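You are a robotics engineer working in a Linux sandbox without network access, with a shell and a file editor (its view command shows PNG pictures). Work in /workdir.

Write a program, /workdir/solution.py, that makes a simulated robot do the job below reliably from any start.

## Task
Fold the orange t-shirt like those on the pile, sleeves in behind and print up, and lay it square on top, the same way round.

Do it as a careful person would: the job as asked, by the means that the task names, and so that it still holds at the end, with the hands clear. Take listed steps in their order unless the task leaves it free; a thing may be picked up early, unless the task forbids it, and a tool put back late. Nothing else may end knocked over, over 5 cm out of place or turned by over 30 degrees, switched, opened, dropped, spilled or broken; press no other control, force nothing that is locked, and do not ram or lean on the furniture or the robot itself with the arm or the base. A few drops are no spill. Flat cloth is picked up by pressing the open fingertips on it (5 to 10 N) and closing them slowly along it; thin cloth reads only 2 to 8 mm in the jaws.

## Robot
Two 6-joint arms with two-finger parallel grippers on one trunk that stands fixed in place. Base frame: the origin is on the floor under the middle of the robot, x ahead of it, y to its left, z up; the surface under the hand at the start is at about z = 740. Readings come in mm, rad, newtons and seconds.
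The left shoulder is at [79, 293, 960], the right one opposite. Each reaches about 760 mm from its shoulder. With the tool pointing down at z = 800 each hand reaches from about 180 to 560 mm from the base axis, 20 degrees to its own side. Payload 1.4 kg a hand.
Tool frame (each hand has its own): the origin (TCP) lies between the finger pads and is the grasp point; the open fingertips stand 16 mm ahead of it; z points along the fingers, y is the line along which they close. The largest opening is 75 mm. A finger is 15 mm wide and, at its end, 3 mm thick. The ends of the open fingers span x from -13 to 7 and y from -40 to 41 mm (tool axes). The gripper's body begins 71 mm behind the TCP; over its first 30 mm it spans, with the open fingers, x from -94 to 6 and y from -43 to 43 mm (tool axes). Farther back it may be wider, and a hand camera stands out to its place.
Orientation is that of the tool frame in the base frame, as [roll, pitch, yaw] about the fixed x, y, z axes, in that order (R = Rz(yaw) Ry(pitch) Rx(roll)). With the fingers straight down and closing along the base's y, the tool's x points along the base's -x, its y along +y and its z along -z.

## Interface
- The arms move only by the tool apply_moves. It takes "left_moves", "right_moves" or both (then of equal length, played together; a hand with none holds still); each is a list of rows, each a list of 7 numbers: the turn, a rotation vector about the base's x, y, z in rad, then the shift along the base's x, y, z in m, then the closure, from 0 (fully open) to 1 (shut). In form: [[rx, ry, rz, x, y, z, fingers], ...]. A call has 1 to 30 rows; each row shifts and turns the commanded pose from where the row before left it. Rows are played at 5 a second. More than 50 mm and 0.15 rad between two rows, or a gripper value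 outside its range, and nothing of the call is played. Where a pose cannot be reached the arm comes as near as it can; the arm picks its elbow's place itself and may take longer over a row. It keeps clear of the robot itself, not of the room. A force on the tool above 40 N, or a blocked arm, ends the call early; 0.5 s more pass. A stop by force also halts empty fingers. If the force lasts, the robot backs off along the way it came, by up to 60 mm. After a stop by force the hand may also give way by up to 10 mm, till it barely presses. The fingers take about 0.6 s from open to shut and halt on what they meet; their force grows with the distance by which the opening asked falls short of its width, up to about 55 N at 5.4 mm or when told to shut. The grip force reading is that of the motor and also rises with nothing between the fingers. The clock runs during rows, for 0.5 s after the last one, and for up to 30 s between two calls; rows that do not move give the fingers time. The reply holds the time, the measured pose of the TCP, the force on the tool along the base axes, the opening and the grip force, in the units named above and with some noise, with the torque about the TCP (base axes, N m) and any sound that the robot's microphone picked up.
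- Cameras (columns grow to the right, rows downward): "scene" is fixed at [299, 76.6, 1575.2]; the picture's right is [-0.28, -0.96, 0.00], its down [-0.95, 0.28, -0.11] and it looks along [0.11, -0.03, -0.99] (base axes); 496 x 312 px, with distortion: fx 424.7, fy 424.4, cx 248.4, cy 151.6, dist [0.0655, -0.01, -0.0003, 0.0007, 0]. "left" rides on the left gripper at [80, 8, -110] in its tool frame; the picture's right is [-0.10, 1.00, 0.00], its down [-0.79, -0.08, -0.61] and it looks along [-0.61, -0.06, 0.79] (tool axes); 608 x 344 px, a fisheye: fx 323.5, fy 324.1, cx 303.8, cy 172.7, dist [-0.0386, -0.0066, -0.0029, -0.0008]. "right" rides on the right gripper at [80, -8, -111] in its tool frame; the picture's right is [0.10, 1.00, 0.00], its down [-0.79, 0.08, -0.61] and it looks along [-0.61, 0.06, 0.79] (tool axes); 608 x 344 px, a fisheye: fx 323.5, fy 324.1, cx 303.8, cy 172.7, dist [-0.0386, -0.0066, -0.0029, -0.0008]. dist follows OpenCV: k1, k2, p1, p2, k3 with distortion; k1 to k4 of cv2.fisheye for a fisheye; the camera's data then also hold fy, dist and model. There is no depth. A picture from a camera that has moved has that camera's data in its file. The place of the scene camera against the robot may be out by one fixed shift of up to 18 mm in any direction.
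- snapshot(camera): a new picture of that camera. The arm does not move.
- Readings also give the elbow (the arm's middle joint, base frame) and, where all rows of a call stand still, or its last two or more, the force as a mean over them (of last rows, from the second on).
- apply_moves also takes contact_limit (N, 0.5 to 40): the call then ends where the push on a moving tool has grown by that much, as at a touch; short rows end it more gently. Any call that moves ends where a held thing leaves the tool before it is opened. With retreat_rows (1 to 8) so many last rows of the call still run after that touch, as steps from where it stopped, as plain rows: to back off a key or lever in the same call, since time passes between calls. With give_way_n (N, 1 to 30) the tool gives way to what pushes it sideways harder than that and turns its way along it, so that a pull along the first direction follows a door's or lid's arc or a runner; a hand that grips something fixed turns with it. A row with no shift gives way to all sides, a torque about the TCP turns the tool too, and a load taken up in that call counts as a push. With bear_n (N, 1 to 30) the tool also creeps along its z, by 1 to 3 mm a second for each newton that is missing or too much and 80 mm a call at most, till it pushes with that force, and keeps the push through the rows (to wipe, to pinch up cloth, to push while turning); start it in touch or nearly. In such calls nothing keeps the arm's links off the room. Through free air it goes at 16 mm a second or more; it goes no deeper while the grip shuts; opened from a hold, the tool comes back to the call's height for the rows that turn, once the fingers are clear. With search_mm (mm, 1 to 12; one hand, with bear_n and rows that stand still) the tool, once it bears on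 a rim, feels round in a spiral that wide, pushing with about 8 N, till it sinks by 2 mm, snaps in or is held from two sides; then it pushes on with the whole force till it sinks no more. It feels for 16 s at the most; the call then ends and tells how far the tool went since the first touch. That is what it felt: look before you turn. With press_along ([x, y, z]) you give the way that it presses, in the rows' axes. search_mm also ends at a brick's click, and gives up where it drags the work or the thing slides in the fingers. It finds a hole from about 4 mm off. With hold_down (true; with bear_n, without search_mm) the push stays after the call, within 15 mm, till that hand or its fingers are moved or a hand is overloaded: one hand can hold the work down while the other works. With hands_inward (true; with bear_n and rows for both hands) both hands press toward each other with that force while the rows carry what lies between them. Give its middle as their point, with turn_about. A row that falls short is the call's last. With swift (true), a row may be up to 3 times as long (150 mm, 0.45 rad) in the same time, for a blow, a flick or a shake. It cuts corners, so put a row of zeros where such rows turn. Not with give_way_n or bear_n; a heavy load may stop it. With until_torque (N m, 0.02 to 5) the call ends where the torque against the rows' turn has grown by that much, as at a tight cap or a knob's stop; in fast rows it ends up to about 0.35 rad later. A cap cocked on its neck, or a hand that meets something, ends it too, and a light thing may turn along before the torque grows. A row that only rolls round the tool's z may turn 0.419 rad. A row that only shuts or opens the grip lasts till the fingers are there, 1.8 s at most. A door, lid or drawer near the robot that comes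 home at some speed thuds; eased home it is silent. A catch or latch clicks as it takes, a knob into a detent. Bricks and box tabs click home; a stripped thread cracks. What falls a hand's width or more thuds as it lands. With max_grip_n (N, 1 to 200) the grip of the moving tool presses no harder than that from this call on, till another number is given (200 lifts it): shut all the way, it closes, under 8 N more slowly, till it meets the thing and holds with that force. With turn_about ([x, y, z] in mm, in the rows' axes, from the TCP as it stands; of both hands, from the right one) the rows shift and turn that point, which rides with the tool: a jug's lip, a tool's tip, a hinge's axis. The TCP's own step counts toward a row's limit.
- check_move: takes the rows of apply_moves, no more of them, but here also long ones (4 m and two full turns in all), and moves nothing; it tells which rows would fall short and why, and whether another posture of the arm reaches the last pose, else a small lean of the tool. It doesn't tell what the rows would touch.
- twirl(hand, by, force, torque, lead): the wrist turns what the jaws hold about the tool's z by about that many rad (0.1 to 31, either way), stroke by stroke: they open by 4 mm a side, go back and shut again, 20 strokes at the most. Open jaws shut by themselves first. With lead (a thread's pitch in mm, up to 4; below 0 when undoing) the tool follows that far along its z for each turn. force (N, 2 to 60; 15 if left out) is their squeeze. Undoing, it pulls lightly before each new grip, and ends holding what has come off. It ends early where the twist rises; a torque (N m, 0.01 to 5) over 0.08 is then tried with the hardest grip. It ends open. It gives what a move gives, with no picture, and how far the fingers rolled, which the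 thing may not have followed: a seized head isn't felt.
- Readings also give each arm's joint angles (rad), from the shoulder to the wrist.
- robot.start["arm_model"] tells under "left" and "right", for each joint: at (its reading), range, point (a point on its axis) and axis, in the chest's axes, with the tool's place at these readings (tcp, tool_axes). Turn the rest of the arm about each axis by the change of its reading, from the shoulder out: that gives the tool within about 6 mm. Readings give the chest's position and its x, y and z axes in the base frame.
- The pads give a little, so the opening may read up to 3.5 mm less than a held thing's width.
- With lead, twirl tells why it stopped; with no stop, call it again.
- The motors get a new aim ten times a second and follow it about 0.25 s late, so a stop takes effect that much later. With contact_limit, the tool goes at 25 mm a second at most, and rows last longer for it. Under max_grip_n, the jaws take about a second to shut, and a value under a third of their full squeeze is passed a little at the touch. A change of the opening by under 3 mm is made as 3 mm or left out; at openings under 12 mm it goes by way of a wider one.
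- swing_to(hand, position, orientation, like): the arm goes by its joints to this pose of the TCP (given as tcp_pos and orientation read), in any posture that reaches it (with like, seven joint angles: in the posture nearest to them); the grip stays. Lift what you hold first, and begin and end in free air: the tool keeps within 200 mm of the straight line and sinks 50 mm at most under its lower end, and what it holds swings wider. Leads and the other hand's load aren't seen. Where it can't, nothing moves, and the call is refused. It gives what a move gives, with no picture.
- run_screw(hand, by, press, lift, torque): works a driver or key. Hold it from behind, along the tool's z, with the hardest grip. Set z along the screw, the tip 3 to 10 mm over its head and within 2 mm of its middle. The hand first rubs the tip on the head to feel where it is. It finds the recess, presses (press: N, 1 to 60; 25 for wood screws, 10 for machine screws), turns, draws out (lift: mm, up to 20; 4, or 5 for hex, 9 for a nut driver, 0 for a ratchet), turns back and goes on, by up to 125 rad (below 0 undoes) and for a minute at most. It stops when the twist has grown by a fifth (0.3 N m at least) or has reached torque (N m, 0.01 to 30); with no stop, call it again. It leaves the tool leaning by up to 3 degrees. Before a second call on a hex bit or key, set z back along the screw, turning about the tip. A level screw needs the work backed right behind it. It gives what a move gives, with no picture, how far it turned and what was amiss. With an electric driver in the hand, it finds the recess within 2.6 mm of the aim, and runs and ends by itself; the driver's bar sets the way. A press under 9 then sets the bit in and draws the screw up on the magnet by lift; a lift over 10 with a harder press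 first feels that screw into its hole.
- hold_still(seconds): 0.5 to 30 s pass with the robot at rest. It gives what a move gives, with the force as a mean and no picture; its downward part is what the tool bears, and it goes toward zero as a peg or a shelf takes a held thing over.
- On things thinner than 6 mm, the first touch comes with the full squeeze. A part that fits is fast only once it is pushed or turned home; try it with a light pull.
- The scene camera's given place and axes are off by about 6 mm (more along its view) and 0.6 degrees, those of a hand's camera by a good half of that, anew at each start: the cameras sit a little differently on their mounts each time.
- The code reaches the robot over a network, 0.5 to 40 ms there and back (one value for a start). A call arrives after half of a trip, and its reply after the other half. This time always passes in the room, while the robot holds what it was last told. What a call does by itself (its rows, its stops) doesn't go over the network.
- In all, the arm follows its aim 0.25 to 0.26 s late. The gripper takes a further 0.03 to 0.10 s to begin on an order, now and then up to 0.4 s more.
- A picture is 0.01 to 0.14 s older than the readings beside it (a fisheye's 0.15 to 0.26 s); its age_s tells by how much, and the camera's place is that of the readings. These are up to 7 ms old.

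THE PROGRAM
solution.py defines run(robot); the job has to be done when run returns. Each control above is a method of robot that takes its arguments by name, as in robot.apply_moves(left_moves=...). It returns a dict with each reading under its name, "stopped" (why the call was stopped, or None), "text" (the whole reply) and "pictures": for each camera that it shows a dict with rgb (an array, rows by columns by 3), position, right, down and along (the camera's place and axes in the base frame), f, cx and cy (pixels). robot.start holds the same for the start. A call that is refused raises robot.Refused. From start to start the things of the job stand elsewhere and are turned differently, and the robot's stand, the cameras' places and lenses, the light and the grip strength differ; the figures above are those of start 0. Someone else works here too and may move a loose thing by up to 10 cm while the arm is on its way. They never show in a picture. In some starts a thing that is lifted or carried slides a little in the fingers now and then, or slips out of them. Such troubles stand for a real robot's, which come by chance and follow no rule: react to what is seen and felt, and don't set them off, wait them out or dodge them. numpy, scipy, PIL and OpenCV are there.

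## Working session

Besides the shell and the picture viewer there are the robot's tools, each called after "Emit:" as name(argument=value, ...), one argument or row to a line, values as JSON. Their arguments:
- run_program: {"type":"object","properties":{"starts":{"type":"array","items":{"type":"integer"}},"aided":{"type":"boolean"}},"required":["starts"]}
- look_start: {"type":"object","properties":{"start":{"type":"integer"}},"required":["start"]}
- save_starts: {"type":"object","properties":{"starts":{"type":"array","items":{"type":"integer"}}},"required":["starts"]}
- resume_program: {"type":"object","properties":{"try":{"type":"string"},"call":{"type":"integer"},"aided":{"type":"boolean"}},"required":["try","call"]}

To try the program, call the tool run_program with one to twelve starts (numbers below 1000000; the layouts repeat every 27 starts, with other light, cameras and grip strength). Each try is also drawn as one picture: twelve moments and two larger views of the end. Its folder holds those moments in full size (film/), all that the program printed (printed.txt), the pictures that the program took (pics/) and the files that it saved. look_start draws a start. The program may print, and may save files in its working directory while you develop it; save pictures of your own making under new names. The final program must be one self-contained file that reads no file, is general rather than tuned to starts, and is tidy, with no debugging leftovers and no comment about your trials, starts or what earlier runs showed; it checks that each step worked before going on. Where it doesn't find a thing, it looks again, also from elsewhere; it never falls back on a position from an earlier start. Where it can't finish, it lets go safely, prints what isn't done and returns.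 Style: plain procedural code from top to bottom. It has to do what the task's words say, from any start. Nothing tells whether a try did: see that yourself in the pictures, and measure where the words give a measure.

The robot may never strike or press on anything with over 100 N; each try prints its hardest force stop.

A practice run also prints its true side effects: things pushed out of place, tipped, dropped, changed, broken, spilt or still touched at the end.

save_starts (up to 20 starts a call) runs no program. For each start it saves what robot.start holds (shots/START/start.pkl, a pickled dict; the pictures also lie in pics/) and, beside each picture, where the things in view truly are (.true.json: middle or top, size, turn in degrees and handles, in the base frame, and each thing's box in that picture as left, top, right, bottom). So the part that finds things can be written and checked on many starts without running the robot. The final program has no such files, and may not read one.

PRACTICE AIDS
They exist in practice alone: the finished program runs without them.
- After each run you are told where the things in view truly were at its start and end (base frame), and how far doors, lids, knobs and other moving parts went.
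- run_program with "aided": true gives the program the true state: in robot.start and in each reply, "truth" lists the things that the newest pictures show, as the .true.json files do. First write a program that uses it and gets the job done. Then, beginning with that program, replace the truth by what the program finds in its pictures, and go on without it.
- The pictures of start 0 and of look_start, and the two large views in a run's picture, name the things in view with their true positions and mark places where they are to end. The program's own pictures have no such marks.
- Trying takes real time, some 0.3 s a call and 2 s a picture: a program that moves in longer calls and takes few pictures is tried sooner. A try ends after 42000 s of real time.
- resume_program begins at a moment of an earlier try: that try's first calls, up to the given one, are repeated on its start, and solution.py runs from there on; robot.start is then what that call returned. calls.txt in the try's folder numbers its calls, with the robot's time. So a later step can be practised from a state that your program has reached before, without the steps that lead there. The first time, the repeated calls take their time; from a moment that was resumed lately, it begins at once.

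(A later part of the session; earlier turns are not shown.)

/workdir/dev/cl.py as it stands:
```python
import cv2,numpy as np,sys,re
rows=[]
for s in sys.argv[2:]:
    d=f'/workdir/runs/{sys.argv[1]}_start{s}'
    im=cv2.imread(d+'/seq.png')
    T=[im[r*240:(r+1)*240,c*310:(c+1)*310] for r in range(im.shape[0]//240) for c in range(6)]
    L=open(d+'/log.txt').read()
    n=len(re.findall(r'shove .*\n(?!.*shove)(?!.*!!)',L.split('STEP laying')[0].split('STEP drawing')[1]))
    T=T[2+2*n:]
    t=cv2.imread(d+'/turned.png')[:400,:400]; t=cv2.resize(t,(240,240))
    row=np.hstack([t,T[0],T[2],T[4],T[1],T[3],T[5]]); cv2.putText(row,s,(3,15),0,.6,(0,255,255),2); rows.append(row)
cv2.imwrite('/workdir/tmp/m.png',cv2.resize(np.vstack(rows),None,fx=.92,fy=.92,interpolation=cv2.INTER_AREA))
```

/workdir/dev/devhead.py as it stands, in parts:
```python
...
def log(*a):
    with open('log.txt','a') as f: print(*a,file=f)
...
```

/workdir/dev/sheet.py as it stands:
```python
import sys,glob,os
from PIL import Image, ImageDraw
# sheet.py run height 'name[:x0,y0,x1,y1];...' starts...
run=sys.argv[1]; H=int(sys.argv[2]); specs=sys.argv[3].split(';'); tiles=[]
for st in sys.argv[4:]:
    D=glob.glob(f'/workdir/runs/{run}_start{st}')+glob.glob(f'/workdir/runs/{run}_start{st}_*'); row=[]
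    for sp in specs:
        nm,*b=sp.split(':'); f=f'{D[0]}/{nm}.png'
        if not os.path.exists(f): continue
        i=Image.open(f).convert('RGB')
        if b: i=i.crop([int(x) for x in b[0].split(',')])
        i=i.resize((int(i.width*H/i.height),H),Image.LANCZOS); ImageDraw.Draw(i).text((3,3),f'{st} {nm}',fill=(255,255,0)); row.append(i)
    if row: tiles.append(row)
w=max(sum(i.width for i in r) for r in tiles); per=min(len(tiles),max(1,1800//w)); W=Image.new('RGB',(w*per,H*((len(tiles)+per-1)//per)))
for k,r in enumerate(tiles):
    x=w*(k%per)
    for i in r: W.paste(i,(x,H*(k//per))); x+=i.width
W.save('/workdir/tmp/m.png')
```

View /workdir/tmp/m.png

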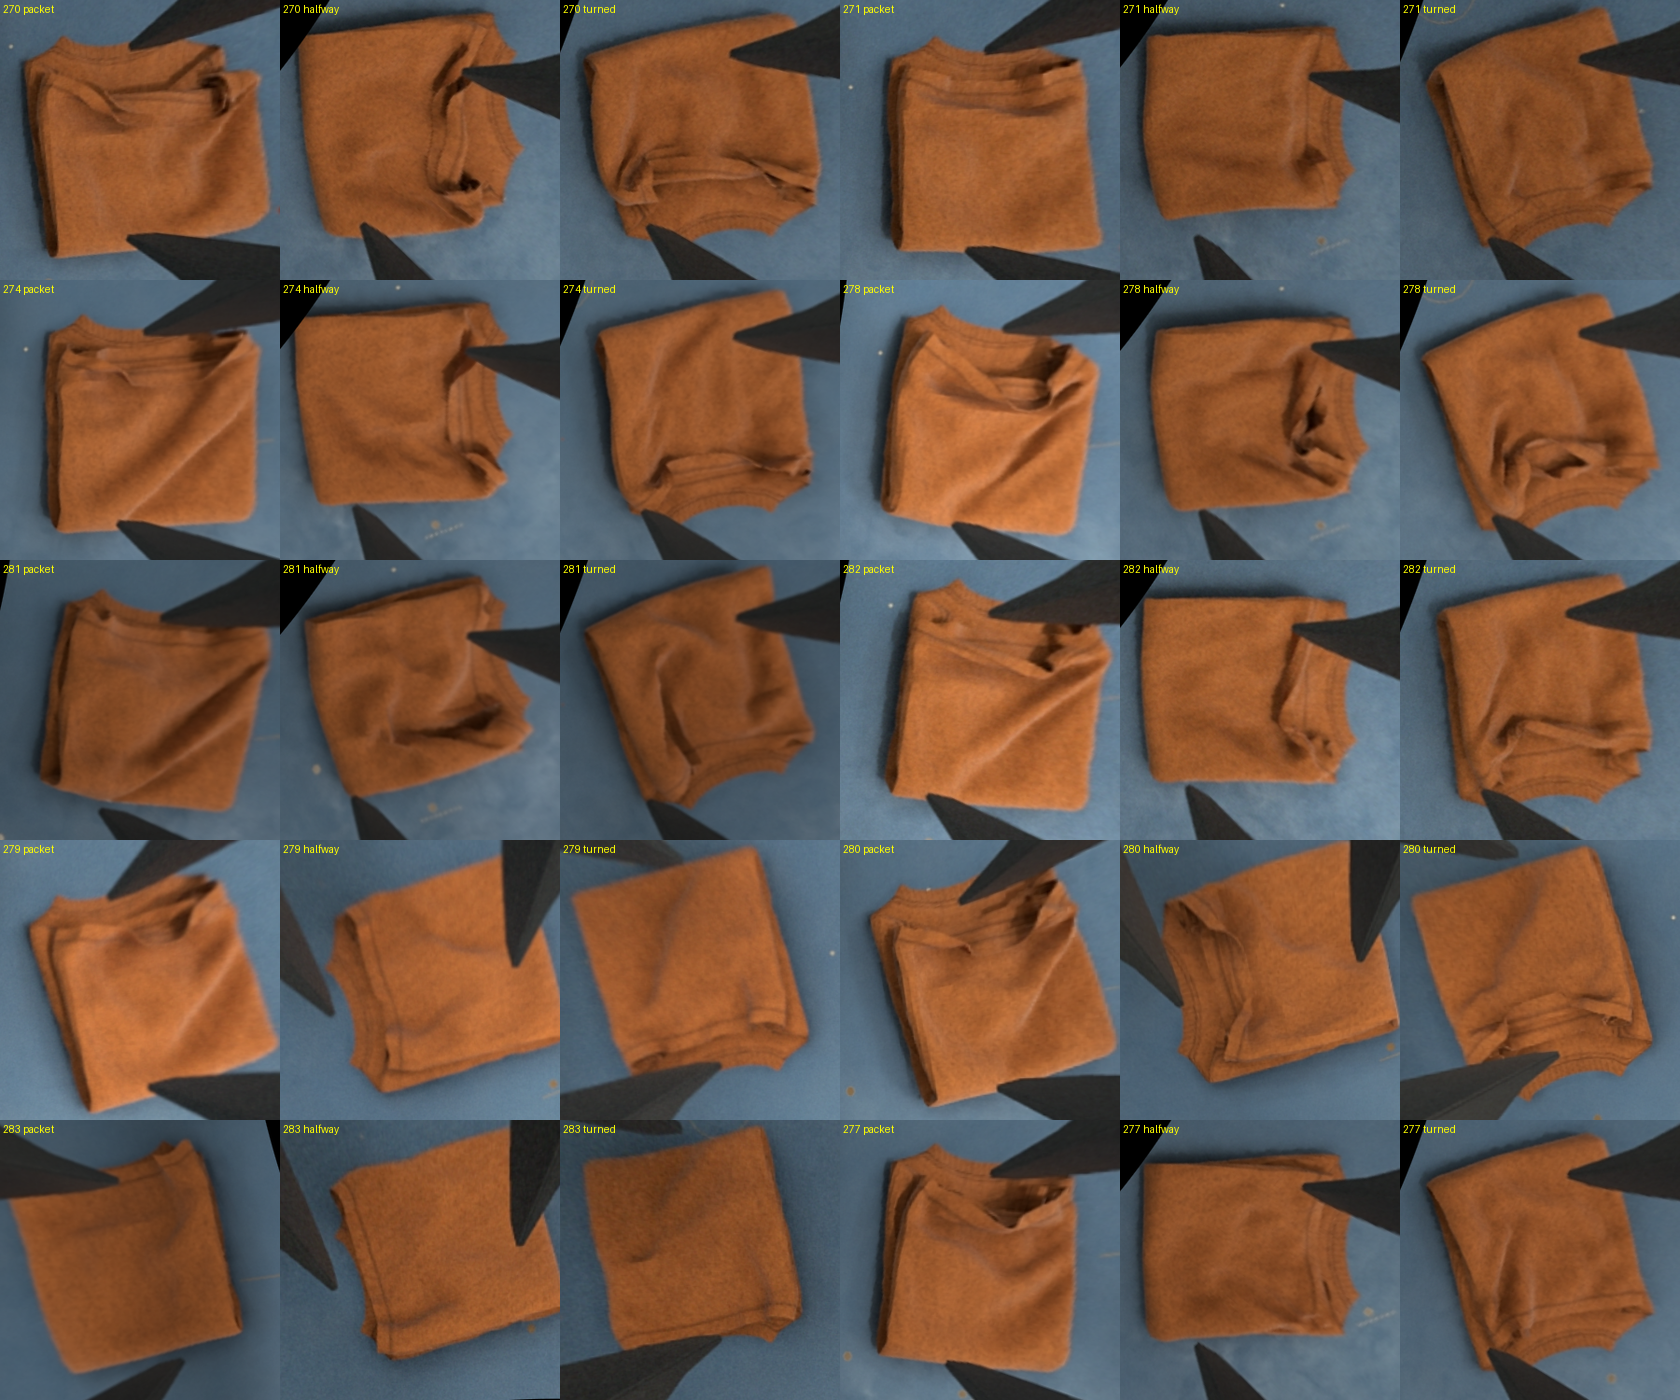

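Emit:
run_program(
  starts=[297,298,300,301,303,304,305,306,307,308,309,310],
  aided=true,
)

```text
start 297: the program ran to its end; ended at 302 s after 245 calls; force stops 0; side effects: none; picture: runs/039_start297/film.png
truly, at the start (base frame, mm): orange t-shirt middle [529.0, -1.0, 742.0], its own corners (two of the hem, then the upper outer ends) [[313.0, -188.0, 742.0], [284.0, 144.0, 742.0], [621.0, 260.0, 743.0], [666.0, -243.0, 743.0]], the middle of its top edge [731.0, 17.0, 742.0], 100% lying open; folded orange t-shirt middle [452.0, -438.0, 771.0], turned -90.0 degrees; folded orange t-shirt middle [462.0, -435.0, 750.0], turned -93.0 degrees
truly, at the end (base frame, mm): orange t-shirt middle [443.0, -443.0, 794.0], its own corners (two of the hem, then the upper outer ends) [[537.0, -386.0, 796.0], [539.0, -493.0, 790.0], [472.0, -413.0, 787.0], [465.0, -476.0, 793.0]], the middle of its top edge [551.0, -428.0, 790.0], 27% lying open; folded orange t-shirt middle [456.0, -437.0, 771.0], turned -92.0 degrees; folded orange t-shirt middle [467.0, -439.0, 750.0], turned -93.0 degrees
The shirt lies folded on the pile.

start 298: the program ran to its end; ended at 277 s after 231 calls; force stops 0; side effects: none; picture: runs/039_start298/film.png
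truly, at the start (base frame, mm): orange t-shirt middle [456.0, -15.0, 742.0], its own corners (two of the hem, then the upper outer ends) [[227.0, -185.0, 742.0], [222.0, 148.0, 742.0], [567.0, 239.0, 743.0], [574.0, -266.0, 743.0]], the middle of its top edge [659.0, -12.0, 742.0], 100% lying open; folded orange t-shirt middle [452.0, -388.0, 771.0], turned -83.0 degrees; folded orange t-shirt middle [464.0, -379.0, 750.0], turned -86.0 degrees
truly, at the end (base frame, mm): orange t-shirt middle [431.0, -394.0, 793.0], its own corners (two of the hem, then the upper outer ends) [[518.0, -318.0, 790.0], [522.0, -445.0, 789.0], [467.0, -359.0, 787.0], [442.0, -406.0, 790.0]], the middle of its top edge [543.0, -385.0, 783.0], 30% lying open; folded orange t-shirt middle [463.0, -389.0, 750.0], turned -86.0 degrees
The shirt lies folded on the pile.

start 300: the program ran to its end; ended at 299 s after 250 calls; force stops 0; side effects: none; picture: runs/039_start300/film.png
truly, at the start (base frame, mm): orange t-shirt middle [475.0, -42.0, 742.0], its own corners (two of the hem, then the upper outer ends) [[223.0, -175.0, 742.0], [268.0, 155.0, 742.0], [623.0, 193.0, 743.0], [554.0, -307.0, 743.0]], the middle of its top edge [676.0, -69.0, 742.0], 100% lying open; folded orange t-shirt middle [448.0, -455.0, 771.0], turned -102.0 degrees; folded orange t-shirt middle [458.0, -456.0, 750.0], turned -105.0 degrees
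truly, at the end (base frame, mm): orange t-shirt middle [433.0, -466.0, 793.0], its own corners (two of the hem, then the upper outer ends) [[536.0, -416.0, 789.0], [503.0, -571.0, 785.0], [476.0, -442.0, 786.0], [440.0, -498.0, 791.0]], the middle of its top edge [540.0, -487.0, 783.0], 29% lying open; folded orange t-shirt middle [438.0, -453.0, 771.0], turned -104.0 degrees; folded orange t-shirt middle [447.0, -460.0, 750.0], turned -105.0 degrees
Trouble in folding in the left side: the cloth could not be picked up
The shirt lies folded on the pile.

start 301: the program ran to its end; ended at 298 s after 249 calls; force stops 0; side effects: none; picture: runs/039_start301/film.png
truly, at the start (base frame, mm): orange t-shirt middle [440.0, 63.0, 742.0], its own corners (two of the hem, then the upper outer ends) [[203.0, -96.0, 742.0], [214.0, 237.0, 742.0], [563.0, 312.0, 743.0], [547.0, -193.0, 743.0]], the middle of its top edge [643.0, 57.0, 742.0], 100% lying open; folded orange t-shirt middle [333.0, -307.0, 771.0], turned -114.0 degrees; folded orange t-shirt middle [342.0, -303.0, 750.0], turned -117.0 degrees
truly, at the end (base frame, mm): orange t-shirt middle [326.0, -301.0, 794.0], its own corners (two of the hem, then the upper outer ends) [[448.0, -293.0, 789.0], [369.0, -409.0, 786.0], [357.0, -292.0, 786.0], [315.0, -328.0, 791.0]], the middle of its top edge [421.0, -361.0, 784.0], 28% lying open; folded orange t-shirt middle [334.0, -307.0, 771.0], turned -117.0 degrees; folded orange t-shirt middle [340.0, -307.0, 750.0], turned -118.0 degrees
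The shirt lies folded on the pile.

start 303: the program ran to its end; ended at 327 s after 269 calls; force stops 0; side effects: none; picture: runs/039_start303/film.png
truly, at the start (base frame, mm): orange t-shirt middle [473.0, 43.0, 742.0], its own corners (two of the hem, then the upper outer ends) [[268.0, -156.0, 742.0], [220.0, 174.0, 742.0], [550.0, 310.0, 743.0], [624.0, -190.0, 743.0]], the middle of its top edge [674.0, 73.0, 742.0], 100% lying open; folded orange t-shirt middle [395.0, -462.0, 771.0], turned -58.0 degrees; folded orange t-shirt middle [401.0, -457.0, 750.0], turned -61.0 degrees
truly, at the end (base frame, mm): orange t-shirt middle [388.0, -464.0, 793.0], its own corners (two of the hem, then the upper outer ends) [[436.0, -360.0, 789.0], [508.0, -480.0, 787.0], [400.0, -413.0, 787.0], [422.0, -471.0, 790.0]], the middle of its top edge [482.0, -404.0, 784.0], 28% lying open; folded orange t-shirt middle [405.0, -469.0, 771.0], turned -56.0 degrees; folded orange t-shirt middle [407.0, -458.0, 750.0], turned -61.0 degrees
The shirt lies folded on the pile.

start 304: the program ran to its end; ended at 283 s after 238 calls; force stops 0; side effects: none; picture: runs/039_start304/film.png
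truly, at the start (base frame, mm): orange t-shirt middle [524.0, 19.0, 742.0], its own corners (two of the hem, then the upper outer ends) [[275.0, -120.0, 742.0], [313.0, 211.0, 742.0], [667.0, 257.0, 743.0], [610.0, -244.0, 743.0]], the middle of its top edge [726.0, -3.0, 742.0], 100% lying open; folded orange t-shirt middle [420.0, -398.0, 771.0], turned -101.0 degrees; folded orange t-shirt middle [430.0, -400.0, 750.0], turned -103.0 degrees
truly, at the end (base frame, mm): orange t-shirt middle [414.0, -394.0, 794.0], its own corners (two of the hem, then the upper outer ends) [[516.0, -357.0, 787.0], [472.0, -484.0, 787.0], [449.0, -369.0, 786.0], [440.0, -435.0, 790.0]], the middle of its top edge [529.0, -417.0, 783.0], 30% lying open; folded orange t-shirt middle [422.0, -400.0, 771.0], turned -103.0 degrees; folded orange t-shirt middle [432.0, -406.0, 750.0], turned -103.0 degrees
The shirt lies folded on the pile.

start 305: the program ran to its end; ended at 309 s after 262 calls; force stops 0; side effects: none; picture: runs/039_start305/film.png
truly, at the start (base frame, mm): orange t-shirt middle [449.0, 44.0, 742.0], its own corners (two of the hem, then the upper outer ends) [[194.0, -84.0, 742.0], [246.0, 245.0, 742.0], [602.0, 275.0, 743.0], [523.0, -223.0, 743.0]], the middle of its top edge [649.0, 12.0, 742.0], 100% lying open; folded orange t-shirt middle [354.0, -437.0, 771.0], turned -69.0 degrees; folded orange t-shirt middle [362.0, -428.0, 750.0], turned -72.0 degrees
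truly, at the end (base frame, mm): orange t-shirt middle [318.0, -458.0, 794.0], its own corners (two of the hem, then the upper outer ends) [[341.0, -505.0, 783.0], [417.0, -467.0, 783.0], [370.0, -485.0, 782.0], [339.0, -444.0, 793.0]], the middle of its top edge [442.0, -405.0, 783.0], 32% lying open; folded orange t-shirt middle [351.0, -439.0, 750.0], turned -73.0 degrees
The shirt lies folded on the pile.

start 306: the program ran to its end; ended at 275 s after 228 calls; force stops 0; side effects: none; picture: runs/039_start306/film.png
truly, at the start (base frame, mm): orange t-shirt middle [486.0, 3.0, 742.0], its own corners (two of the hem, then the upper outer ends) [[311.0, -223.0, 742.0], [217.0, 97.0, 742.0], [524.0, 277.0, 743.0], [668.0, -207.0, 743.0]], the middle of its top edge [680.0, 60.0, 742.0], 100% lying open; folded orange t-shirt middle [433.0, -415.0, 771.0], turned -73.0 degrees; folded orange t-shirt middle [442.0, -404.0, 750.0], turned -76.0 degrees
truly, at the end (base frame, mm): orange t-shirt middle [404.0, -439.0, 798.0], its own corners (two of the hem, then the upper outer ends) [[478.0, -330.0, 787.0], [532.0, -446.0, 794.0], [422.0, -388.0, 788.0], [389.0, -404.0, 791.0]], the middle of its top edge [469.0, -406.0, 789.0], 27% lying open; folded orange t-shirt middle [434.0, -421.0, 771.0], turned -74.0 degrees; folded orange t-shirt middle [445.0, -414.0, 750.0], turned -75.0 degrees
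The shirt lies folded on the pile.

start 307: the program ran to its end; ended at 271 s after 224 calls; force stops 0; side effects: none; picture: runs/039_start307/film.png
truly, at the start (base frame, mm): orange t-shirt middle [513.0, 11.0, 742.0], its own corners (two of the hem, then the upper outer ends) [[337.0, -214.0, 742.0], [244.0, 106.0, 742.0], [553.0, 285.0, 743.0], [693.0, -200.0, 743.0]], the middle of its top edge [708.0, 67.0, 742.0], 100% lying open; folded orange t-shirt middle [450.0, -448.0, 771.0], turned -98.0 degrees; folded orange t-shirt middle [460.0, -452.0, 750.0], turned -101.0 degrees
truly, at the end (base frame, mm): orange t-shirt middle [434.0, -451.0, 795.0], its own corners (two of the hem, then the upper outer ends) [[545.0, -396.0, 789.0], [514.0, -532.0, 787.0], [471.0, -430.0, 787.0], [446.0, -481.0, 791.0]], the middle of its top edge [536.0, -470.0, 795.0], 28% lying open; folded orange t-shirt middle [445.0, -448.0, 771.0], turned -100.0 degrees; folded orange t-shirt middle [454.0, -457.0, 750.0], turned -100.0 degrees
The shirt lies folded on the pile.

start 308: the program ran to its end; ended at 330 s after 270 calls; force stops 0; side effects: none; picture: runs/039_start308/film.png
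truly, at the start (base frame, mm): orange t-shirt middle [453.0, 130.0, 742.0], its own corners (two of the hem, then the upper outer ends) [[197.0, 4.0, 742.0], [252.0, 333.0, 742.0], [608.0, 360.0, 743.0], [524.0, -138.0, 743.0]], the middle of its top edge [653.0, 96.0, 742.0], 100% lying open; folded orange t-shirt middle [461.0, -357.0, 771.0], turned -104.0 degrees; folded orange t-shirt middle [470.0, -357.0, 750.0], turned -107.0 degrees
truly, at the end (base frame, mm): orange t-shirt middle [449.0, -371.0, 792.0], its own corners (two of the hem, then the upper outer ends) [[565.0, -354.0, 790.0], [513.0, -468.0, 770.0], [473.0, -343.0, 787.0], [450.0, -401.0, 790.0]], the middle of its top edge [549.0, -399.0, 789.0], 27% lying open; folded orange t-shirt middle [469.0, -352.0, 771.0], turned -104.0 degrees; folded orange t-shirt middle [478.0, -360.0, 750.0], turned -107.0 degrees
The shirt lies folded on the pile.

start 309: the program ran to its end; ended at 299 s after 246 calls; force stops 0; side effects: none; picture: runs/039_start309/film.png
truly, at the start (base frame, mm): orange t-shirt middle [496.0, 42.0, 742.0], its own corners (two of the hem, then the upper outer ends) [[236.0, -74.0, 742.0], [303.0, 252.0, 742.0], [659.0, 266.0, 743.0], [557.0, -228.0, 743.0]], the middle of its top edge [695.0, 1.0, 742.0], 100% lying open; folded orange t-shirt middle [501.0, -375.0, 771.0], turned -96.0 degrees; folded orange t-shirt middle [511.0, -378.0, 750.0], turned -99.0 degrees
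truly, at the end (base frame, mm): orange t-shirt middle [488.0, -384.0, 794.0], its own corners (two of the hem, then the upper outer ends) [[592.0, -328.0, 789.0], [567.0, -471.0, 785.0], [525.0, -364.0, 786.0], [479.0, -411.0, 795.0]], the middle of its top edge [601.0, -405.0, 783.0], 29% lying open; folded orange t-shirt middle [501.0, -374.0, 771.0], turned -90.0 degrees; folded orange t-shirt middle [522.0, -360.0, 750.0], turned -84.0 degrees
The shirt lies folded on the pile.

start 310: the program ran to its end; ended at 332 s after 276 calls; force stops 1, the hardest at 40 N; side effects: none; picture: runs/039_start310/film.png
truly, at the start (base frame, mm): orange t-shirt middle [438.0, -129.0, 742.0], its own corners (two of the hem, then the upper outer ends) [[251.0, -344.0, 742.0], [175.0, -19.0, 742.0], [492.0, 143.0, 743.0], [607.0, -348.0, 743.0]], the middle of its top edge [635.0, -82.0, 742.0], 100% lying open; folded orange t-shirt middle [382.0, -509.0, 771.0], turned -82.0 degrees; folded orange t-shirt middle [394.0, -499.0, 750.0], turned -85.0 degrees
truly, at the end (base frame, mm): orange t-shirt middle [357.0, -546.0, 792.0], its own corners (two of the hem, then the upper outer ends) [[463.0, -425.0, 788.0], [489.0, -573.0, 797.0], [387.0, -484.0, 789.0], [362.0, -532.0, 791.0]], the middle of its top edge [411.0, -607.0, 816.0], 31% lying open; folded orange t-shirt middle [417.0, -504.0, 771.0], turned -87.0 degrees; folded orange t-shirt middle [409.0, -502.0, 750.0], turned -86.0 degrees
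Trouble in putting the pile back: the pile was not found
Trouble in leaving the shirt square on the pile: its print does not show the right way round
Trouble in leaving the shirt square on the pile: its print does not show the right way round
Trouble in leaving the shirt square on the pile: its print does not show the right way round
Not done: leaving the shirt square on the pile
```

```bash
cd /workdir/dev; S="297 298 300 301 303 304 305 306 307 308 309 310"; python3 layq.py 039 $S; for s in $S; do echo == $s; grep -E 'RESULT|pinch|MEASURE|TROUBLE|!!' /workdir/runs/039_start$s/log.txt | tail -n 7 | head -n 6| cut -c1-200;  sed -n '/STEP laying/,$p' /workdir/runs/039_start$s/log.txt | grep '  held' | tr '\n' ' '; echo; done; python3 sheet.py 039 225 'turned:0,0,400,400;laid;final' $S
```

```text
297 0 38 yaw 17 top [10, -1] [10, -1] [10.  2.] -1.2 hang low [6, -107] z838 | fold 10,20 far 209,223 neck [218, 12] hem [204, 208] sides [-103, -83, 84, 85] top 821
298 1 12 yaw 10 top [11, -2] [11, -2] [11.  2.] -1.9 hang low [7, -108] z840 | fold 1,20 far 210,217 neck [220, -1] hem [202, 191] sides [-98, -90, 93, 110] top 813
300 3 38 yaw 26 top [8, -1] [8, -1] [8. 1.] -0.9 hang low [0, 70] z838 | fold 24,24 far 212,219 neck [229, -12] hem [209, 212] sides [-120, -108, 80, 82] top 817
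301 4 12 yaw -23 top [7, -5] [7, -5] [ 7. -3.] -1.2 hang low [-16, -111] z850 | fold 4,30 far 189,226 neck [222, -14] hem [217, 198] sides [-109, -83, 75, 106] top 820
303 6 12 yaw -29 top [-5, -2] [-4, -3] [-5. -1.] -0.7 hang low [-39, -107] z837 | fold -5,5 far 197,203 neck [208, 12] hem [196, 187] sides [-80, -74, 103, 112] top 814
304 7 12 yaw 17 top [4, 4] [4, 4] [3. 5.] -0.4 hang low [-50, 88] z827 | fold 3,14 far 216,224 neck [225, 9] hem [202, 184] sides [-81, -79, 98, 106] top 816
305 8 38 yaw -29 top [4, -2] [4, -2] [ 4. -1.] -0.6 hang low [85, -55] z783 | fold 9,26 far 207,212 neck [224, 8] hem [97, 183] sides [-107, -95, 89, 106] top 831
306 9 38 yaw -6 top [10, -2] [10, -2] [10.  2.] -1.7 hang low [31, -104] z847 | fold 4,30 far 212,214 neck [162, 1] hem [194, 211] sides [-110, -97, 66, 92] top 852
307 10 38 yaw 23 top [4, 0] [4, 0] [4. 2.] -1.0 hang low [-5, 75] z837 | fold 12,23 far 209,213 neck [212, -6] hem [210, 200] sides [-100, -96, 90, 94] top 822
308 11 12 yaw 39 top [6, 3] [6, 3] [5. 5.] -0.8 hang low [-10, 65] z849 | fold 4,15 far 196,223 neck [209, -25] hem [213, 189] sides [-120, -106, 64, 82] top 817
309 12 12 yaw 38 top [9, 0] [9, 0] [9. 1.] -0.7 hang low [-31, -106] z840 | fold 0,31 far 188,229 neck [223, -30] hem [215, 188] sides [-113, -86, 62, 100] top 824
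310 13 38 yaw -13 top [17, 1] [40, 4] [40.  0.] 2.2 hang low [7, -121] z871 | fold 13,39 far 211,240 neck [149, -93] hem [205, 226] sides [-118, -94, 41, 105] top 830
== 297
MEASURE [ 697.7  296.9 -158.4] 225 192
MEASURE [ 704.1  287.  -159.7] 225 192
MEASURE [ 702.1  284.1 -159.9] 223 189
pinch left [163. -73.] 143 3 170
pinch right [172.  66.] 143 3 177
RESULT corners [[-1, 82], [13, -105], [215, -81], [197, 88]] own [[193, 56], [199, -50], [129, 26], [125, -37]] neck [208.  15.] top 821.0
   held left [ 66. -17.] 6.2    held right [55. 23.] 3.6 
== 298
MEASURE [478.8 280.3 -86.6] 225 196
MEASURE [ 723.9  260.8 -172. ] 234 195
MEASURE [ 723.   258.6 -172.1] 234 195
pinch left [168. -79.] 146 4 177
pinch right [171.  53.] 146 4 174
RESULT corners [[6, 108], [-6, -92], [202, -93], [203, 98]] own [[189, 72], [183, -54], [135, 37], [106, -9]] neck [209.   4.] top 813.0
   held left [ 56. -16.] 7.1    held right [60. 25.] 5.3 
== 300
MEASURE [450.3 267.7 -84.9] 221 197
MEASURE [ 719.5  276.6 -167.7] 231 201
MEASURE [ 719.2  272.8 -167.6] 230 200
pinch left [172. -88.] 148 6 176
pinch right [164.  49.] 148 6 175
RESULT corners [[15, 82], [18, -108], [206, -118], [210, 82]] own [[200, 60], [206, -98], [148, 21], [127, -43]] neck [222.  -9.] top 817.0
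   held left [ 57. -14.] 7.8    held right [59. 26.] 6.5 
== 301
MEASURE [476.7 276.9 -85.7] 227 187
MEASURE [ 726.8  264.6 -170.8] 230 191
MEASURE [ 726.3  261.1 -171.2] 229 190
pinch left [169. -86.] 144 2 174
pinch right [165.  57.] 144 2 174
RESULT corners [[-1, -80], [184, -103], [218, 82], [21, 109]] own [[209, 65], [193, -71], [129, 25], [107, -27]] neck [216.  -6.] top 820.0
   held left [ 60. -17.] 8.0    held right [61. 22.] 7.1 
== 303
MEASURE [492.9  54.7  99.8] 217 186
MEASURE [713.2 250.4 193.3] 225 186
MEASURE [712.1 251.1 193.3] 224 185
pinch left [154. -68.] 141 5 173
pinch right [168.  56.] 141 5 177
RESULT corners [[1, -73], [202, -76], [207, 106], [9, 113]] own [[200, 77], [193, -64], [141, 51], [127, -10]] neck [213.  15.] top 814.0
   held left [ 61. -17.] 7.5    held right [56. 26.] 8.8 
== 304
MEASURE [ 715.8  269.1 -169. ] 228 185
MEASURE [ 715.5  266.6 -169.2] 230 184
pinch left [163. -72.] 140 6 173
pinch right [157.  50.] 140 6 161
RESULT corners [[10, 101], [0, -86], [214, -83], [220, 94]] own [[198, 61], [182, -71], [135, 37], [141, -31]] neck [222.   6.] top 816.0
   !! right hand OOR: row 8 (row 8: joint 4 at its end (1 is at the shoulder); short by 4.0 mm and 0.122 rad)
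   held left [ 62. -19.] 4.3    held right [62. 23.] 3.4    held left [ 62. -19.] 4.3    held right [79. 33.] 4.0 
== 305
MEASURE [465.  271.5 -84.1] 219 188
MEASURE [ 722.1  258.1 -174.9] 229 190
MEASURE [ 721.5  256.2 -175. ] 228 189
pinch left [129. -51.] 143 -6 151
pinch right [156.  56.] 143 -6 169
RESULT corners [[23, -106], [209, -92], [202, 109], [4, 90]] own [[94, -52], [180, -41], [128, -43], [110, 7]] neck [220.  11.] top 831.0
   held left [ 52. -13.] 0.0    held right [67. 23.] 4.4    held left [ 71. -25.] 2.6    held right [67. 22.] 4.4    held left [ 93. -41.] 3.1    held right [68. 22.] 4.4 
== 306
MEASURE [496.3  45.4 100.5] 213 194
MEASURE [715.1 239.  191.1] 216 195
MEASURE [714.5 239.6 191.2] 216 195
pinch left [146. -95.] 146 4 173
pinch right [157.  53.] 146 4 172
RESULT corners [[24, -111], [207, -93], [200, 97], [-8, 65]] own [[182, 75], [202, -51], [112, 35], [75, 28]] neck [152.   4.] top 852.0
   held left [ 61. -18.] 5.0    held right [62. 25.] 7.3 
== 307
MEASURE [503.6  47.8 103.9] 219 198
MEASURE [717.8 236.  190.1] 220 201
MEASURE [716.9 235.5 190.1] 219 200
pinch left [150. -97.] 148 5 173
pinch right [159.  59.] 148 5 173
RESULT corners [[18, 92], [10, -98], [207, -99], [208, 92]] own [[205, 69], [197, -70], [137, 23], [121, -31]] neck [209.  -5.] top 822.0
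   held left [ 61. -17.] 6.3    held right [62. 27.] 7.3 
== 308
MEASURE [478.7 273.8 -87.4] 216 192
MEASURE [ 715.   251.1 -174.3] 219 198
MEASURE [ 713.6  248.3 -174.6] 217 198
pinch left [130. -81.] 147 1 162
pinch right [151.  50.] 147 1 171
RESULT corners [[9, 77], [0, -111], [193, -122], [217, 62]] own [[208, 22], [185, -103], [116, 9], [109, -51]] neck [204. -27.] top 817.0
   held left [ 56. -13.] 1.9    held right [64. 27.] 5.9    held left [ 77. -26.] 5.0    held right [65. 27.] 5.9 
== 309
MEASURE [476.3 276.2 -89.8] 220 191
MEASURE [ 719.9  266.1 -172. ] 230 189
MEASURE [ 718.9  262.6 -172. ] 228 189
pinch left [161. -82.] 143 4 174
pinch right [166.  58.] 143 4 173
RESULT corners [[21, 99], [-7, -87], [181, -113], [220, 63]] own [[206, 46], [180, -94], [139, 11], [92, -35]] neck [214. -29.] top 824.0
   held left [ 60. -17.] 8.6    held right [62. 25.] 7.4 
== 310
pinch right [164.  51.] 146 6 180
RESULT corners [[-5, -118], [196, -101], [175, 98], [-25, 42]] own [[169, 77], [184, -68], [88, 24], [61, -22]] neck [106. -97.] top 830.0
TROUBLE the pile was not found
RESULT corners [[-36, 29], [7, -133], [196, -106], [171, 98]] own [[165, 76], [183, -73], [86, 22], [58, -25]] neck [ 103. -103.] top 827.0
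TROUBLE its print does not show the right way round
TROUBLE its print does not show the right way round
   held left [ 49. -19.] 4.3    held right [51. 33.] 6.8 
```

View /workdir/tmp/m.png

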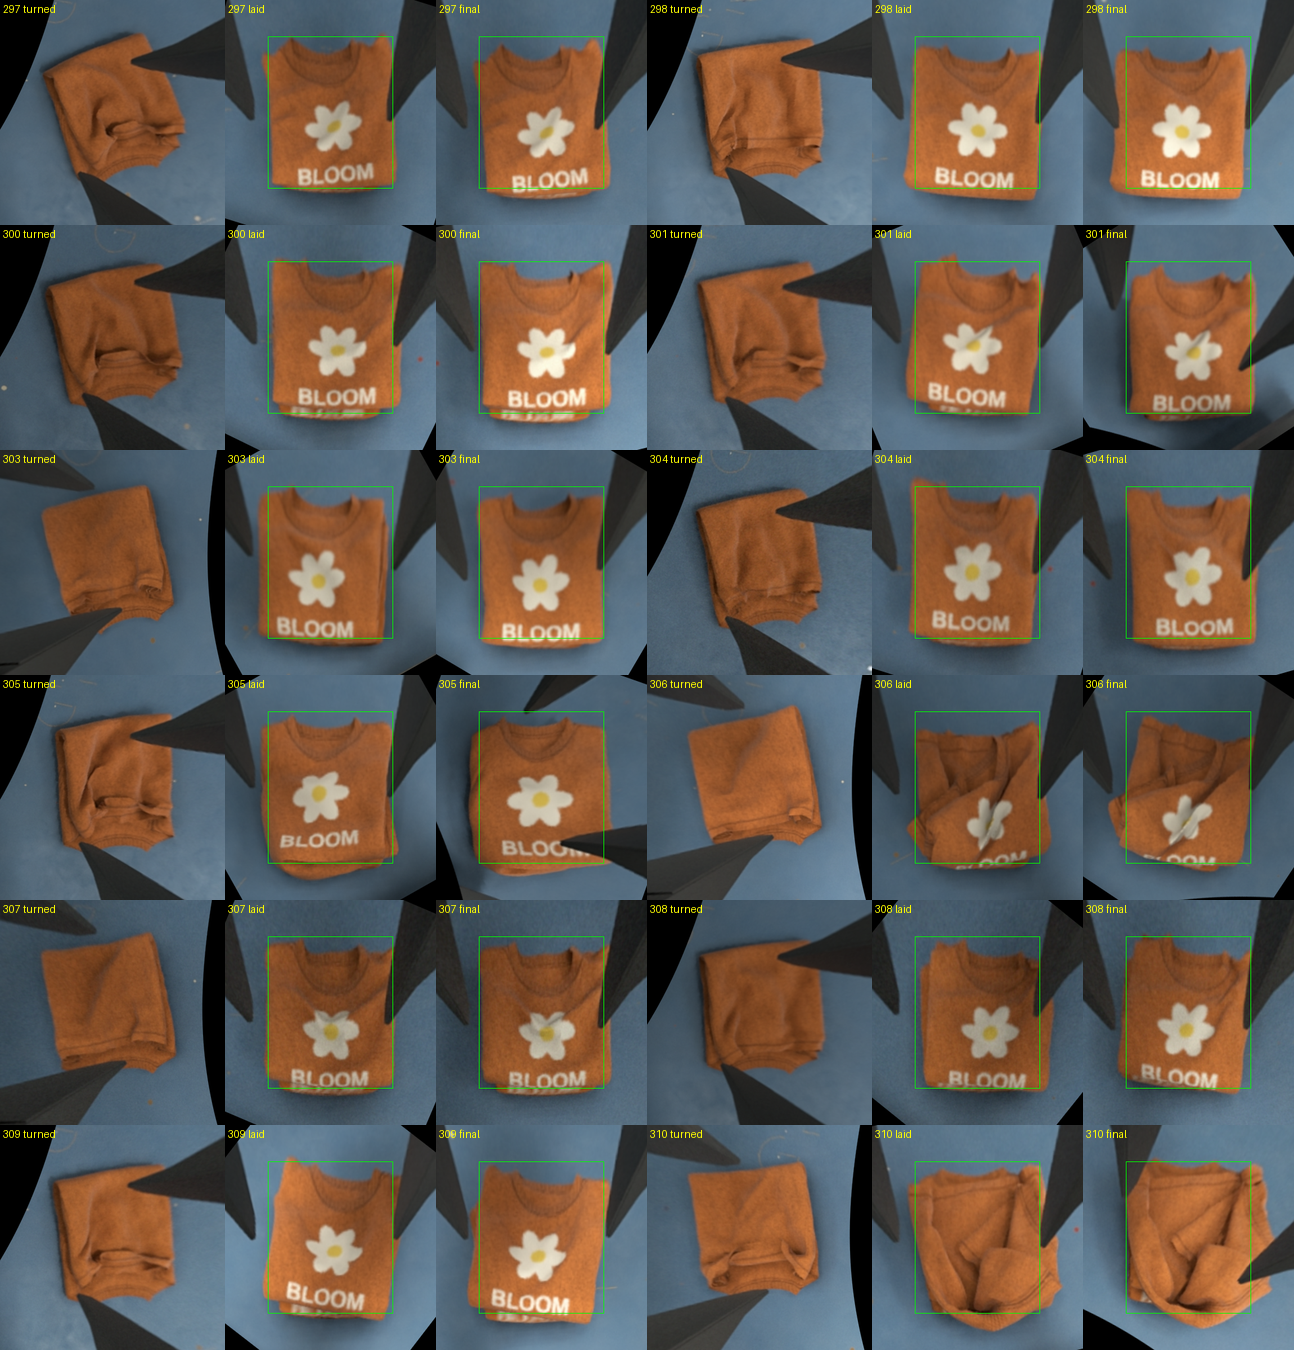

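```bash
cd /workdir/runs; for s in 297 298 300 301 303 304 305 306 307 308 309 310; do echo "== $s $(sed -n '/STEP laying/,/STEP putting/p' 039_start$s/log.txt | grep clasp | sed -n 5p | cut -c1-150)"; for h in left right; do sed -n '/STEP laying/,/STEP putting/p' 039_start$s/log.txt | grep "creep $h" | awk '{printf "%s/%s ",$3,$4}'; sed -n '/STEP laying/,/STEP putting/p' 039_start$s/log.txt | grep "offset $h" | awk '{printf " %s",substr($3,1,5)}'; echo; done; done; cd ../dev;  python3 cl.py 039 306 310 305 308 303 307
```

```text
== 297  c183 clasp t=230/1944 |l [455 273 760] e=[  0   0 -14] re=0 tilt=59 op=36.9 |r [504 138 760] e=[ -4  -4 -21] re=1 tilt=60 op=36.9
0/0 14/0 24/4 38/4 54/2 63/-1  4.558 -8.97 4.229 3.086
0/0 14/0 28/0 43/-1 57/-1 58/-2  15.05 -4.83 1.548 -0.53
== 298  c169 clasp t=205/1745 |l [482 305 763] e=[ 2  0 -8] re=1 tilt=61 op=37.6 |r [493 164 766] e=[ 1  2 -5] re=1 tilt=61 op=37.9
0/0 15/-1 29/-1 43/-1 57/-1 58/-2  -10.0 0.870 -0.42 0.042
0/0 10/4 23/5 36/6 51/5 60/5  5.344 -11.9 5.398 -1.47
== 300  c187 clasp t=227/1912 |l [466 307 761] e=[ 1  0 -9] re=1 tilt=59 op=39.6 |r [505 167 766] e=[ 2  3 -2] re=2 tilt=61 op=38.0
0/0 11/3 27/1 44/-2 55/1 58/-2  1.013 2.426 -1.03 0.209
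0/0 12/2 24/4 38/4 54/2 61/2  2.980 -15.5 10.00 -0.96
== 301  c188 clasp t=228/1833 |l [478 309 759] e=[  0   0 -15] re=0 tilt=60 op=37.7 |r [503 163 770] e=[2 2 0] re=2 tilt=61 op=39.2
0/0 15/-1 29/-1 44/-2 60/-4 60/-4  5.664 5.653 -2.92 0.946
0/0 9/5 21/7 35/7 50/6 61/5  1.331 -12.1 4.809 -1.23
== 303  c189 clasp t=233/1902 |l [475 265 763] e=[ 2 -2 -5] re=2 tilt=59 op=38.0 |r [500 134 758] e=[  0   1 -12] re=0 tilt=60 op=38.0
0/0 13/1 24/4 38/4 51/5 59/6  -11.7 -2.15 0.915 -0.30
0/0 12/2 27/1 43/-1 56/0 59/-3  -3.36 -7.68 4.041 -0.27
== 304  c166 clasp t=206/1771 |l [474 296 765] e=[ 2 -1 -7] re=2 tilt=61 op=38.1 |r [489 156 761] e=[ -2  -2 -17] re=0 tilt=60 op=37.6
0/0 12/2 27/1 42/0 56/0 58/-2  -7.25 -0.83 0.407 -0.13
0/0 12/2 25/3 39/3 54/2 61/2 0/0 13/1  13.23 -4.61 2.801 -0.83
== 305  c178 clasp t=223/1828 |l [484 312 764] e=[  0   0 -11] re=1 tilt=61 op=36.8 |r [498 178 770] e=[ 2  3 -3] re=1 tilt=61 op=38.0
0/0 14/0 31/-3 46/-4 57/-1 57/-1 0/0 5/9 13/10 0/0 4/10 14/11  -8.15 -2.81 1.027 -0.16
0/0 9/5 21/7 35/7 49/7 60/7  -2.40 -10.8 4.347 -1.14
== 306  c166 clasp t=199/1742 |l [488 291 762] e=[  3   0 -11] re=1 tilt=61 op=38.0 |r [504 137 761] e=[  0   0 -15] re=0 tilt=60 op=38.0
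0/0 14/0 27/1 41/1 55/1 56/0  1.299 15.94 -7.28 2.466
0/0 13/1 27/1 41/1 55/1 61/0  -1.93 -15.4 5.700 -1.37
== 307  c161 clasp t=198/1728 |l [485 294 760] e=[  1   0 -14] re=0 tilt=61 op=37.8 |r [503 130 763] e=[  1   2 -10] re=1 tilt=61 op=38.1
0/0 18/-4 28/0 42/0 60/-4 60/-4  -1.90 15.63 -7.67 0.700
0/0 12/2 24/4 38/4 52/4 61/3  -2.54 -12.7 4.718 -0.29
== 308  c179 clasp t=230/1831 |l [488 318 757] e=[  0   1 -15] re=0 tilt=60 op=36.9 |r [497 173 766] e=[ 2  2 -7] re=1 tilt=61 op=38.1
0/0 18/-4 29/-1 43/-1 57/-1 58/-2 0/0 6/8 12/10  -8.95 5.376 -2.45 0.585
0/0 9/5 22/6 36/6 50/6 61/6  3.073 -14.2 5.690 -1.71
== 309  c166 clasp t=206/1775 |l [481 313 760] e=[  1   1 -11] re=1 tilt=60 op=36.9 |r [494 166 766] e=[ 2  3 -5] re=1 tilt=61 op=39.8
0/0 19/-5 29/-1 44/-2 58/-2 59/-3  -7.46 2.607 -1.18 0.249
0/0 11/3 25/3 38/4 52/4 61/3  5.182 -5.28 2.418 -1.21
== 310  c167 clasp t=206/1763 |l [483 296 758] e=[  0   1 -14] re=0 tilt=60 op=37.1 |r [491 142 758] e=[ -1  -1 -17] re=1 tilt=60 op=36.9
0/0 16/-2 33/-5 47/-5 59/-3 59/-3  -1.81 11.56 -5.83 0.824
0/0 12/2 26/2 40/2 54/2 60/2  0.088 -11.8 4.783 -0.43
```

View /workdir/tmp/m.png

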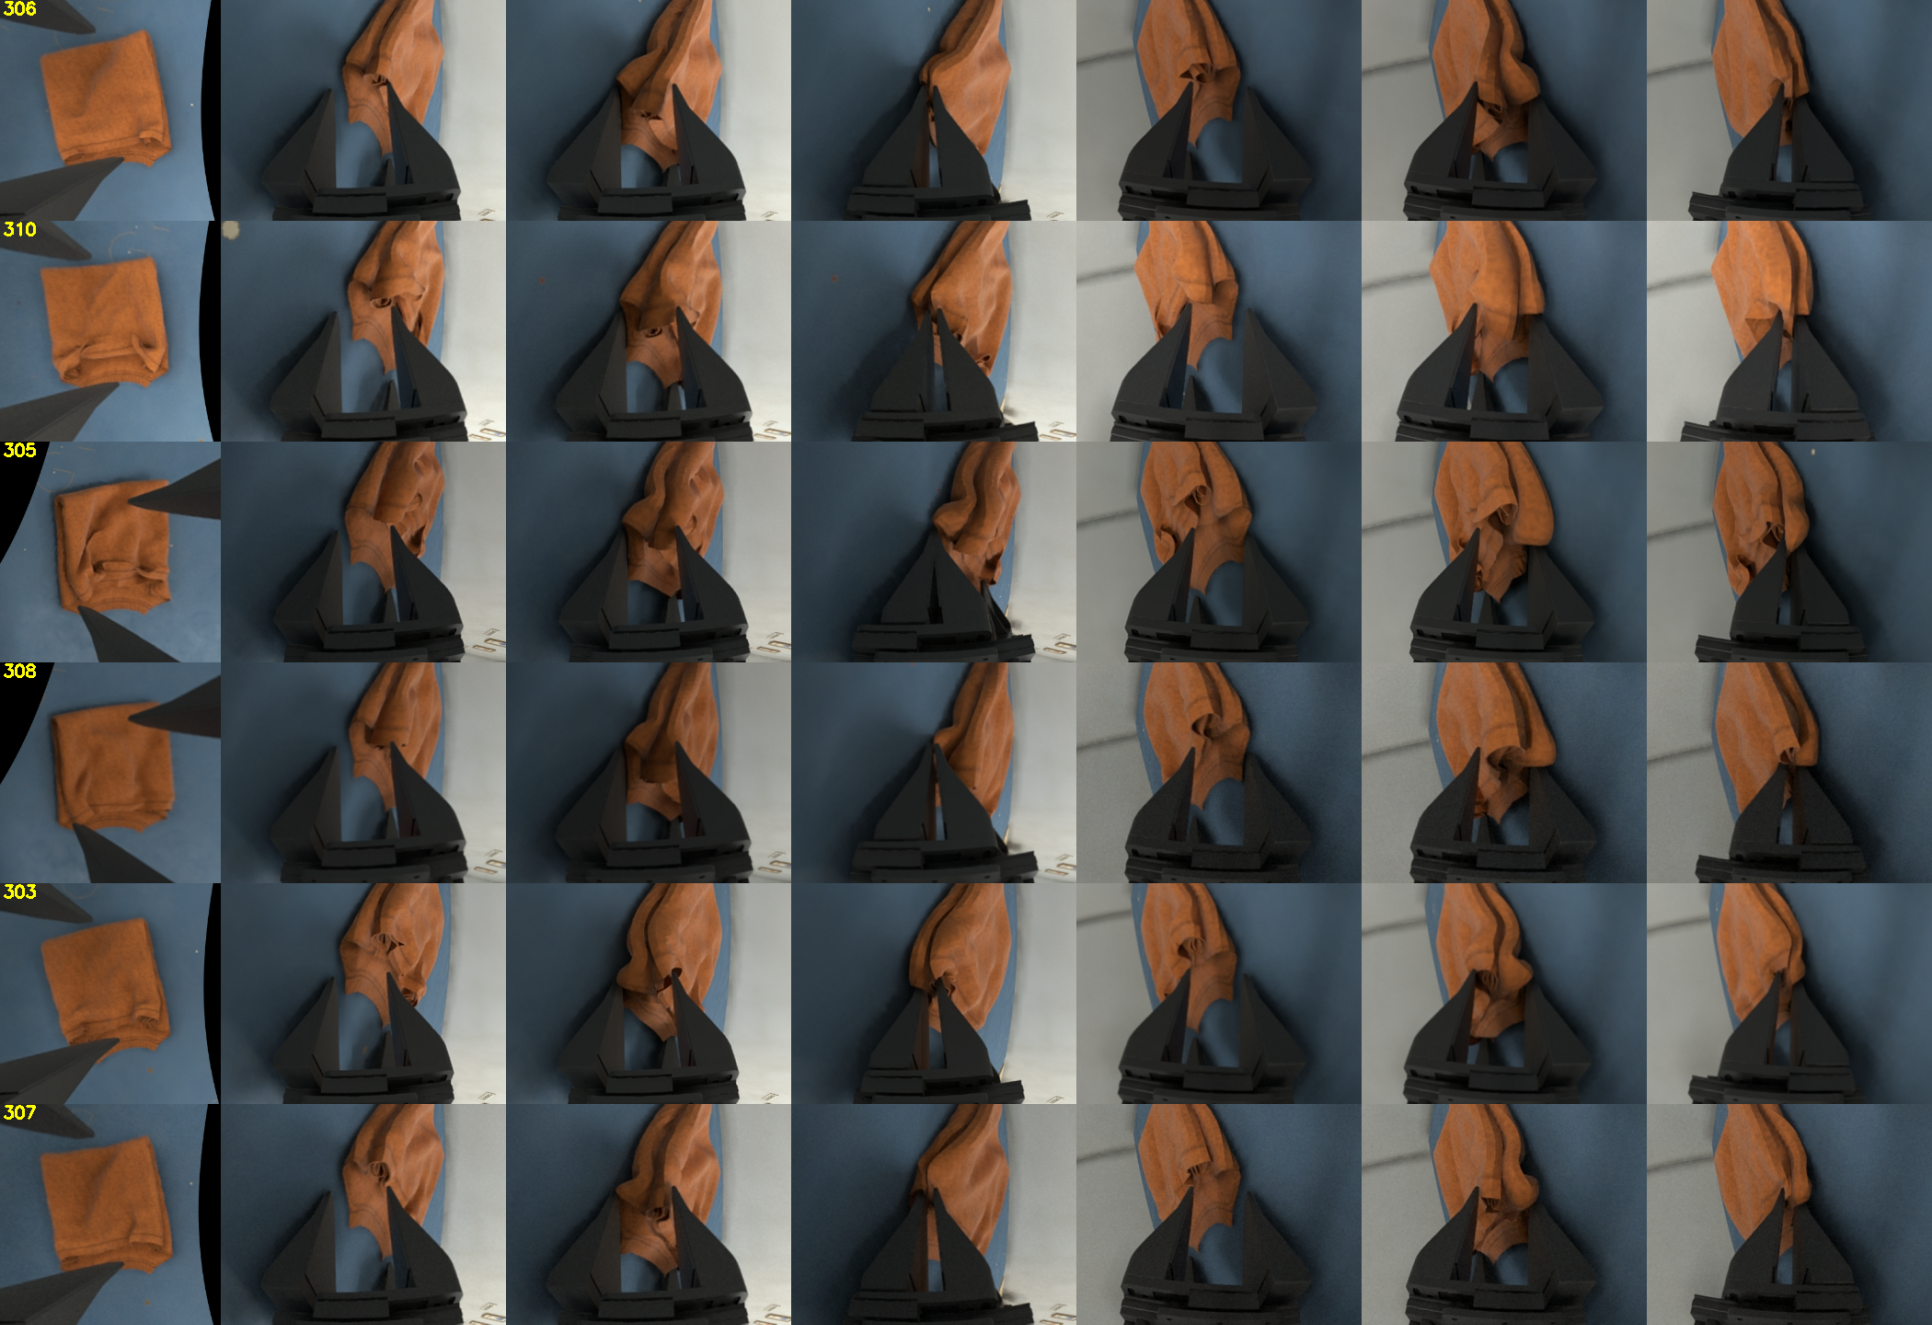

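```bash
cd /workdir/dev; cat > clz.py <<'E'
import cv2,numpy as np,sys,glob,re
run,hand=sys.argv[1:3]; rows=[]
for s in sys.argv[3:]:
    d=glob.glob(f'/workdir/runs/{run}_start{s}*')[0]
    L=open(d+'/log.txt').read().split('STEP laying')[-1]
    c0=int(re.findall(r' c(\d+) clasp',L)[4]); c1=int(re.findall(r' c(\d+) lay_down',L)[0])
    F=[f for f in sorted(glob.glob(d+f'/pics/*_{hand}.png')) if c0<int(re.findall(r'(\d+)_[a-z]+.png',f)[0])<c1]
    F=F[:3]+F[-1:]
    T=[]
    for f in F:
        im=cv2.imread(f)[30:250,190:420]; im=np.rot90(im,1 if hand=='left' else -1)
        im=np.clip(255*(im/np.percentile(im[...,2],97)*.9)**.6,0,255).astype(np.uint8)
        T.append(cv2.resize(im,None,fx=1.45,fy=1.45,interpolation=cv2.INTER_CUBIC))
    row=np.hstack(T[:3]); cv2.putText(row,s,(3,15),0,.6,(0,255,255),2); rows.append(row)
rows+=[rows[0]*0]*(len(rows)%2)
cv2.imwrite('/workdir/tmp/m.png',np.vstack([np.hstack(rows[k:k+2]) for k in range(0,len(rows),2)]))
E
python3 clz.py 039 left 306 310 305 308 303 307 298 301
```

```text
Traceback (most recent call last):
  File "/workdir/dev/clz.py", line 16, in <module>
    cv2.imwrite('/workdir/tmp/m.png',np.vstack([np.hstack(rows[k:k+2]) for k in range(0,len(rows),2)]))
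                                     ~~~~~~~~~^^^^^^^^^^^^^^^^^^^^^^^^^^^^^^^^^^^^^^^^^^^^^^^^^^^^^^^^
ValueError: all the input array dimensions except for the concatenation axis must match exactly, but along dimension 1, the array at index 0 has size 1914 and the array at index 2 has size 1595
```

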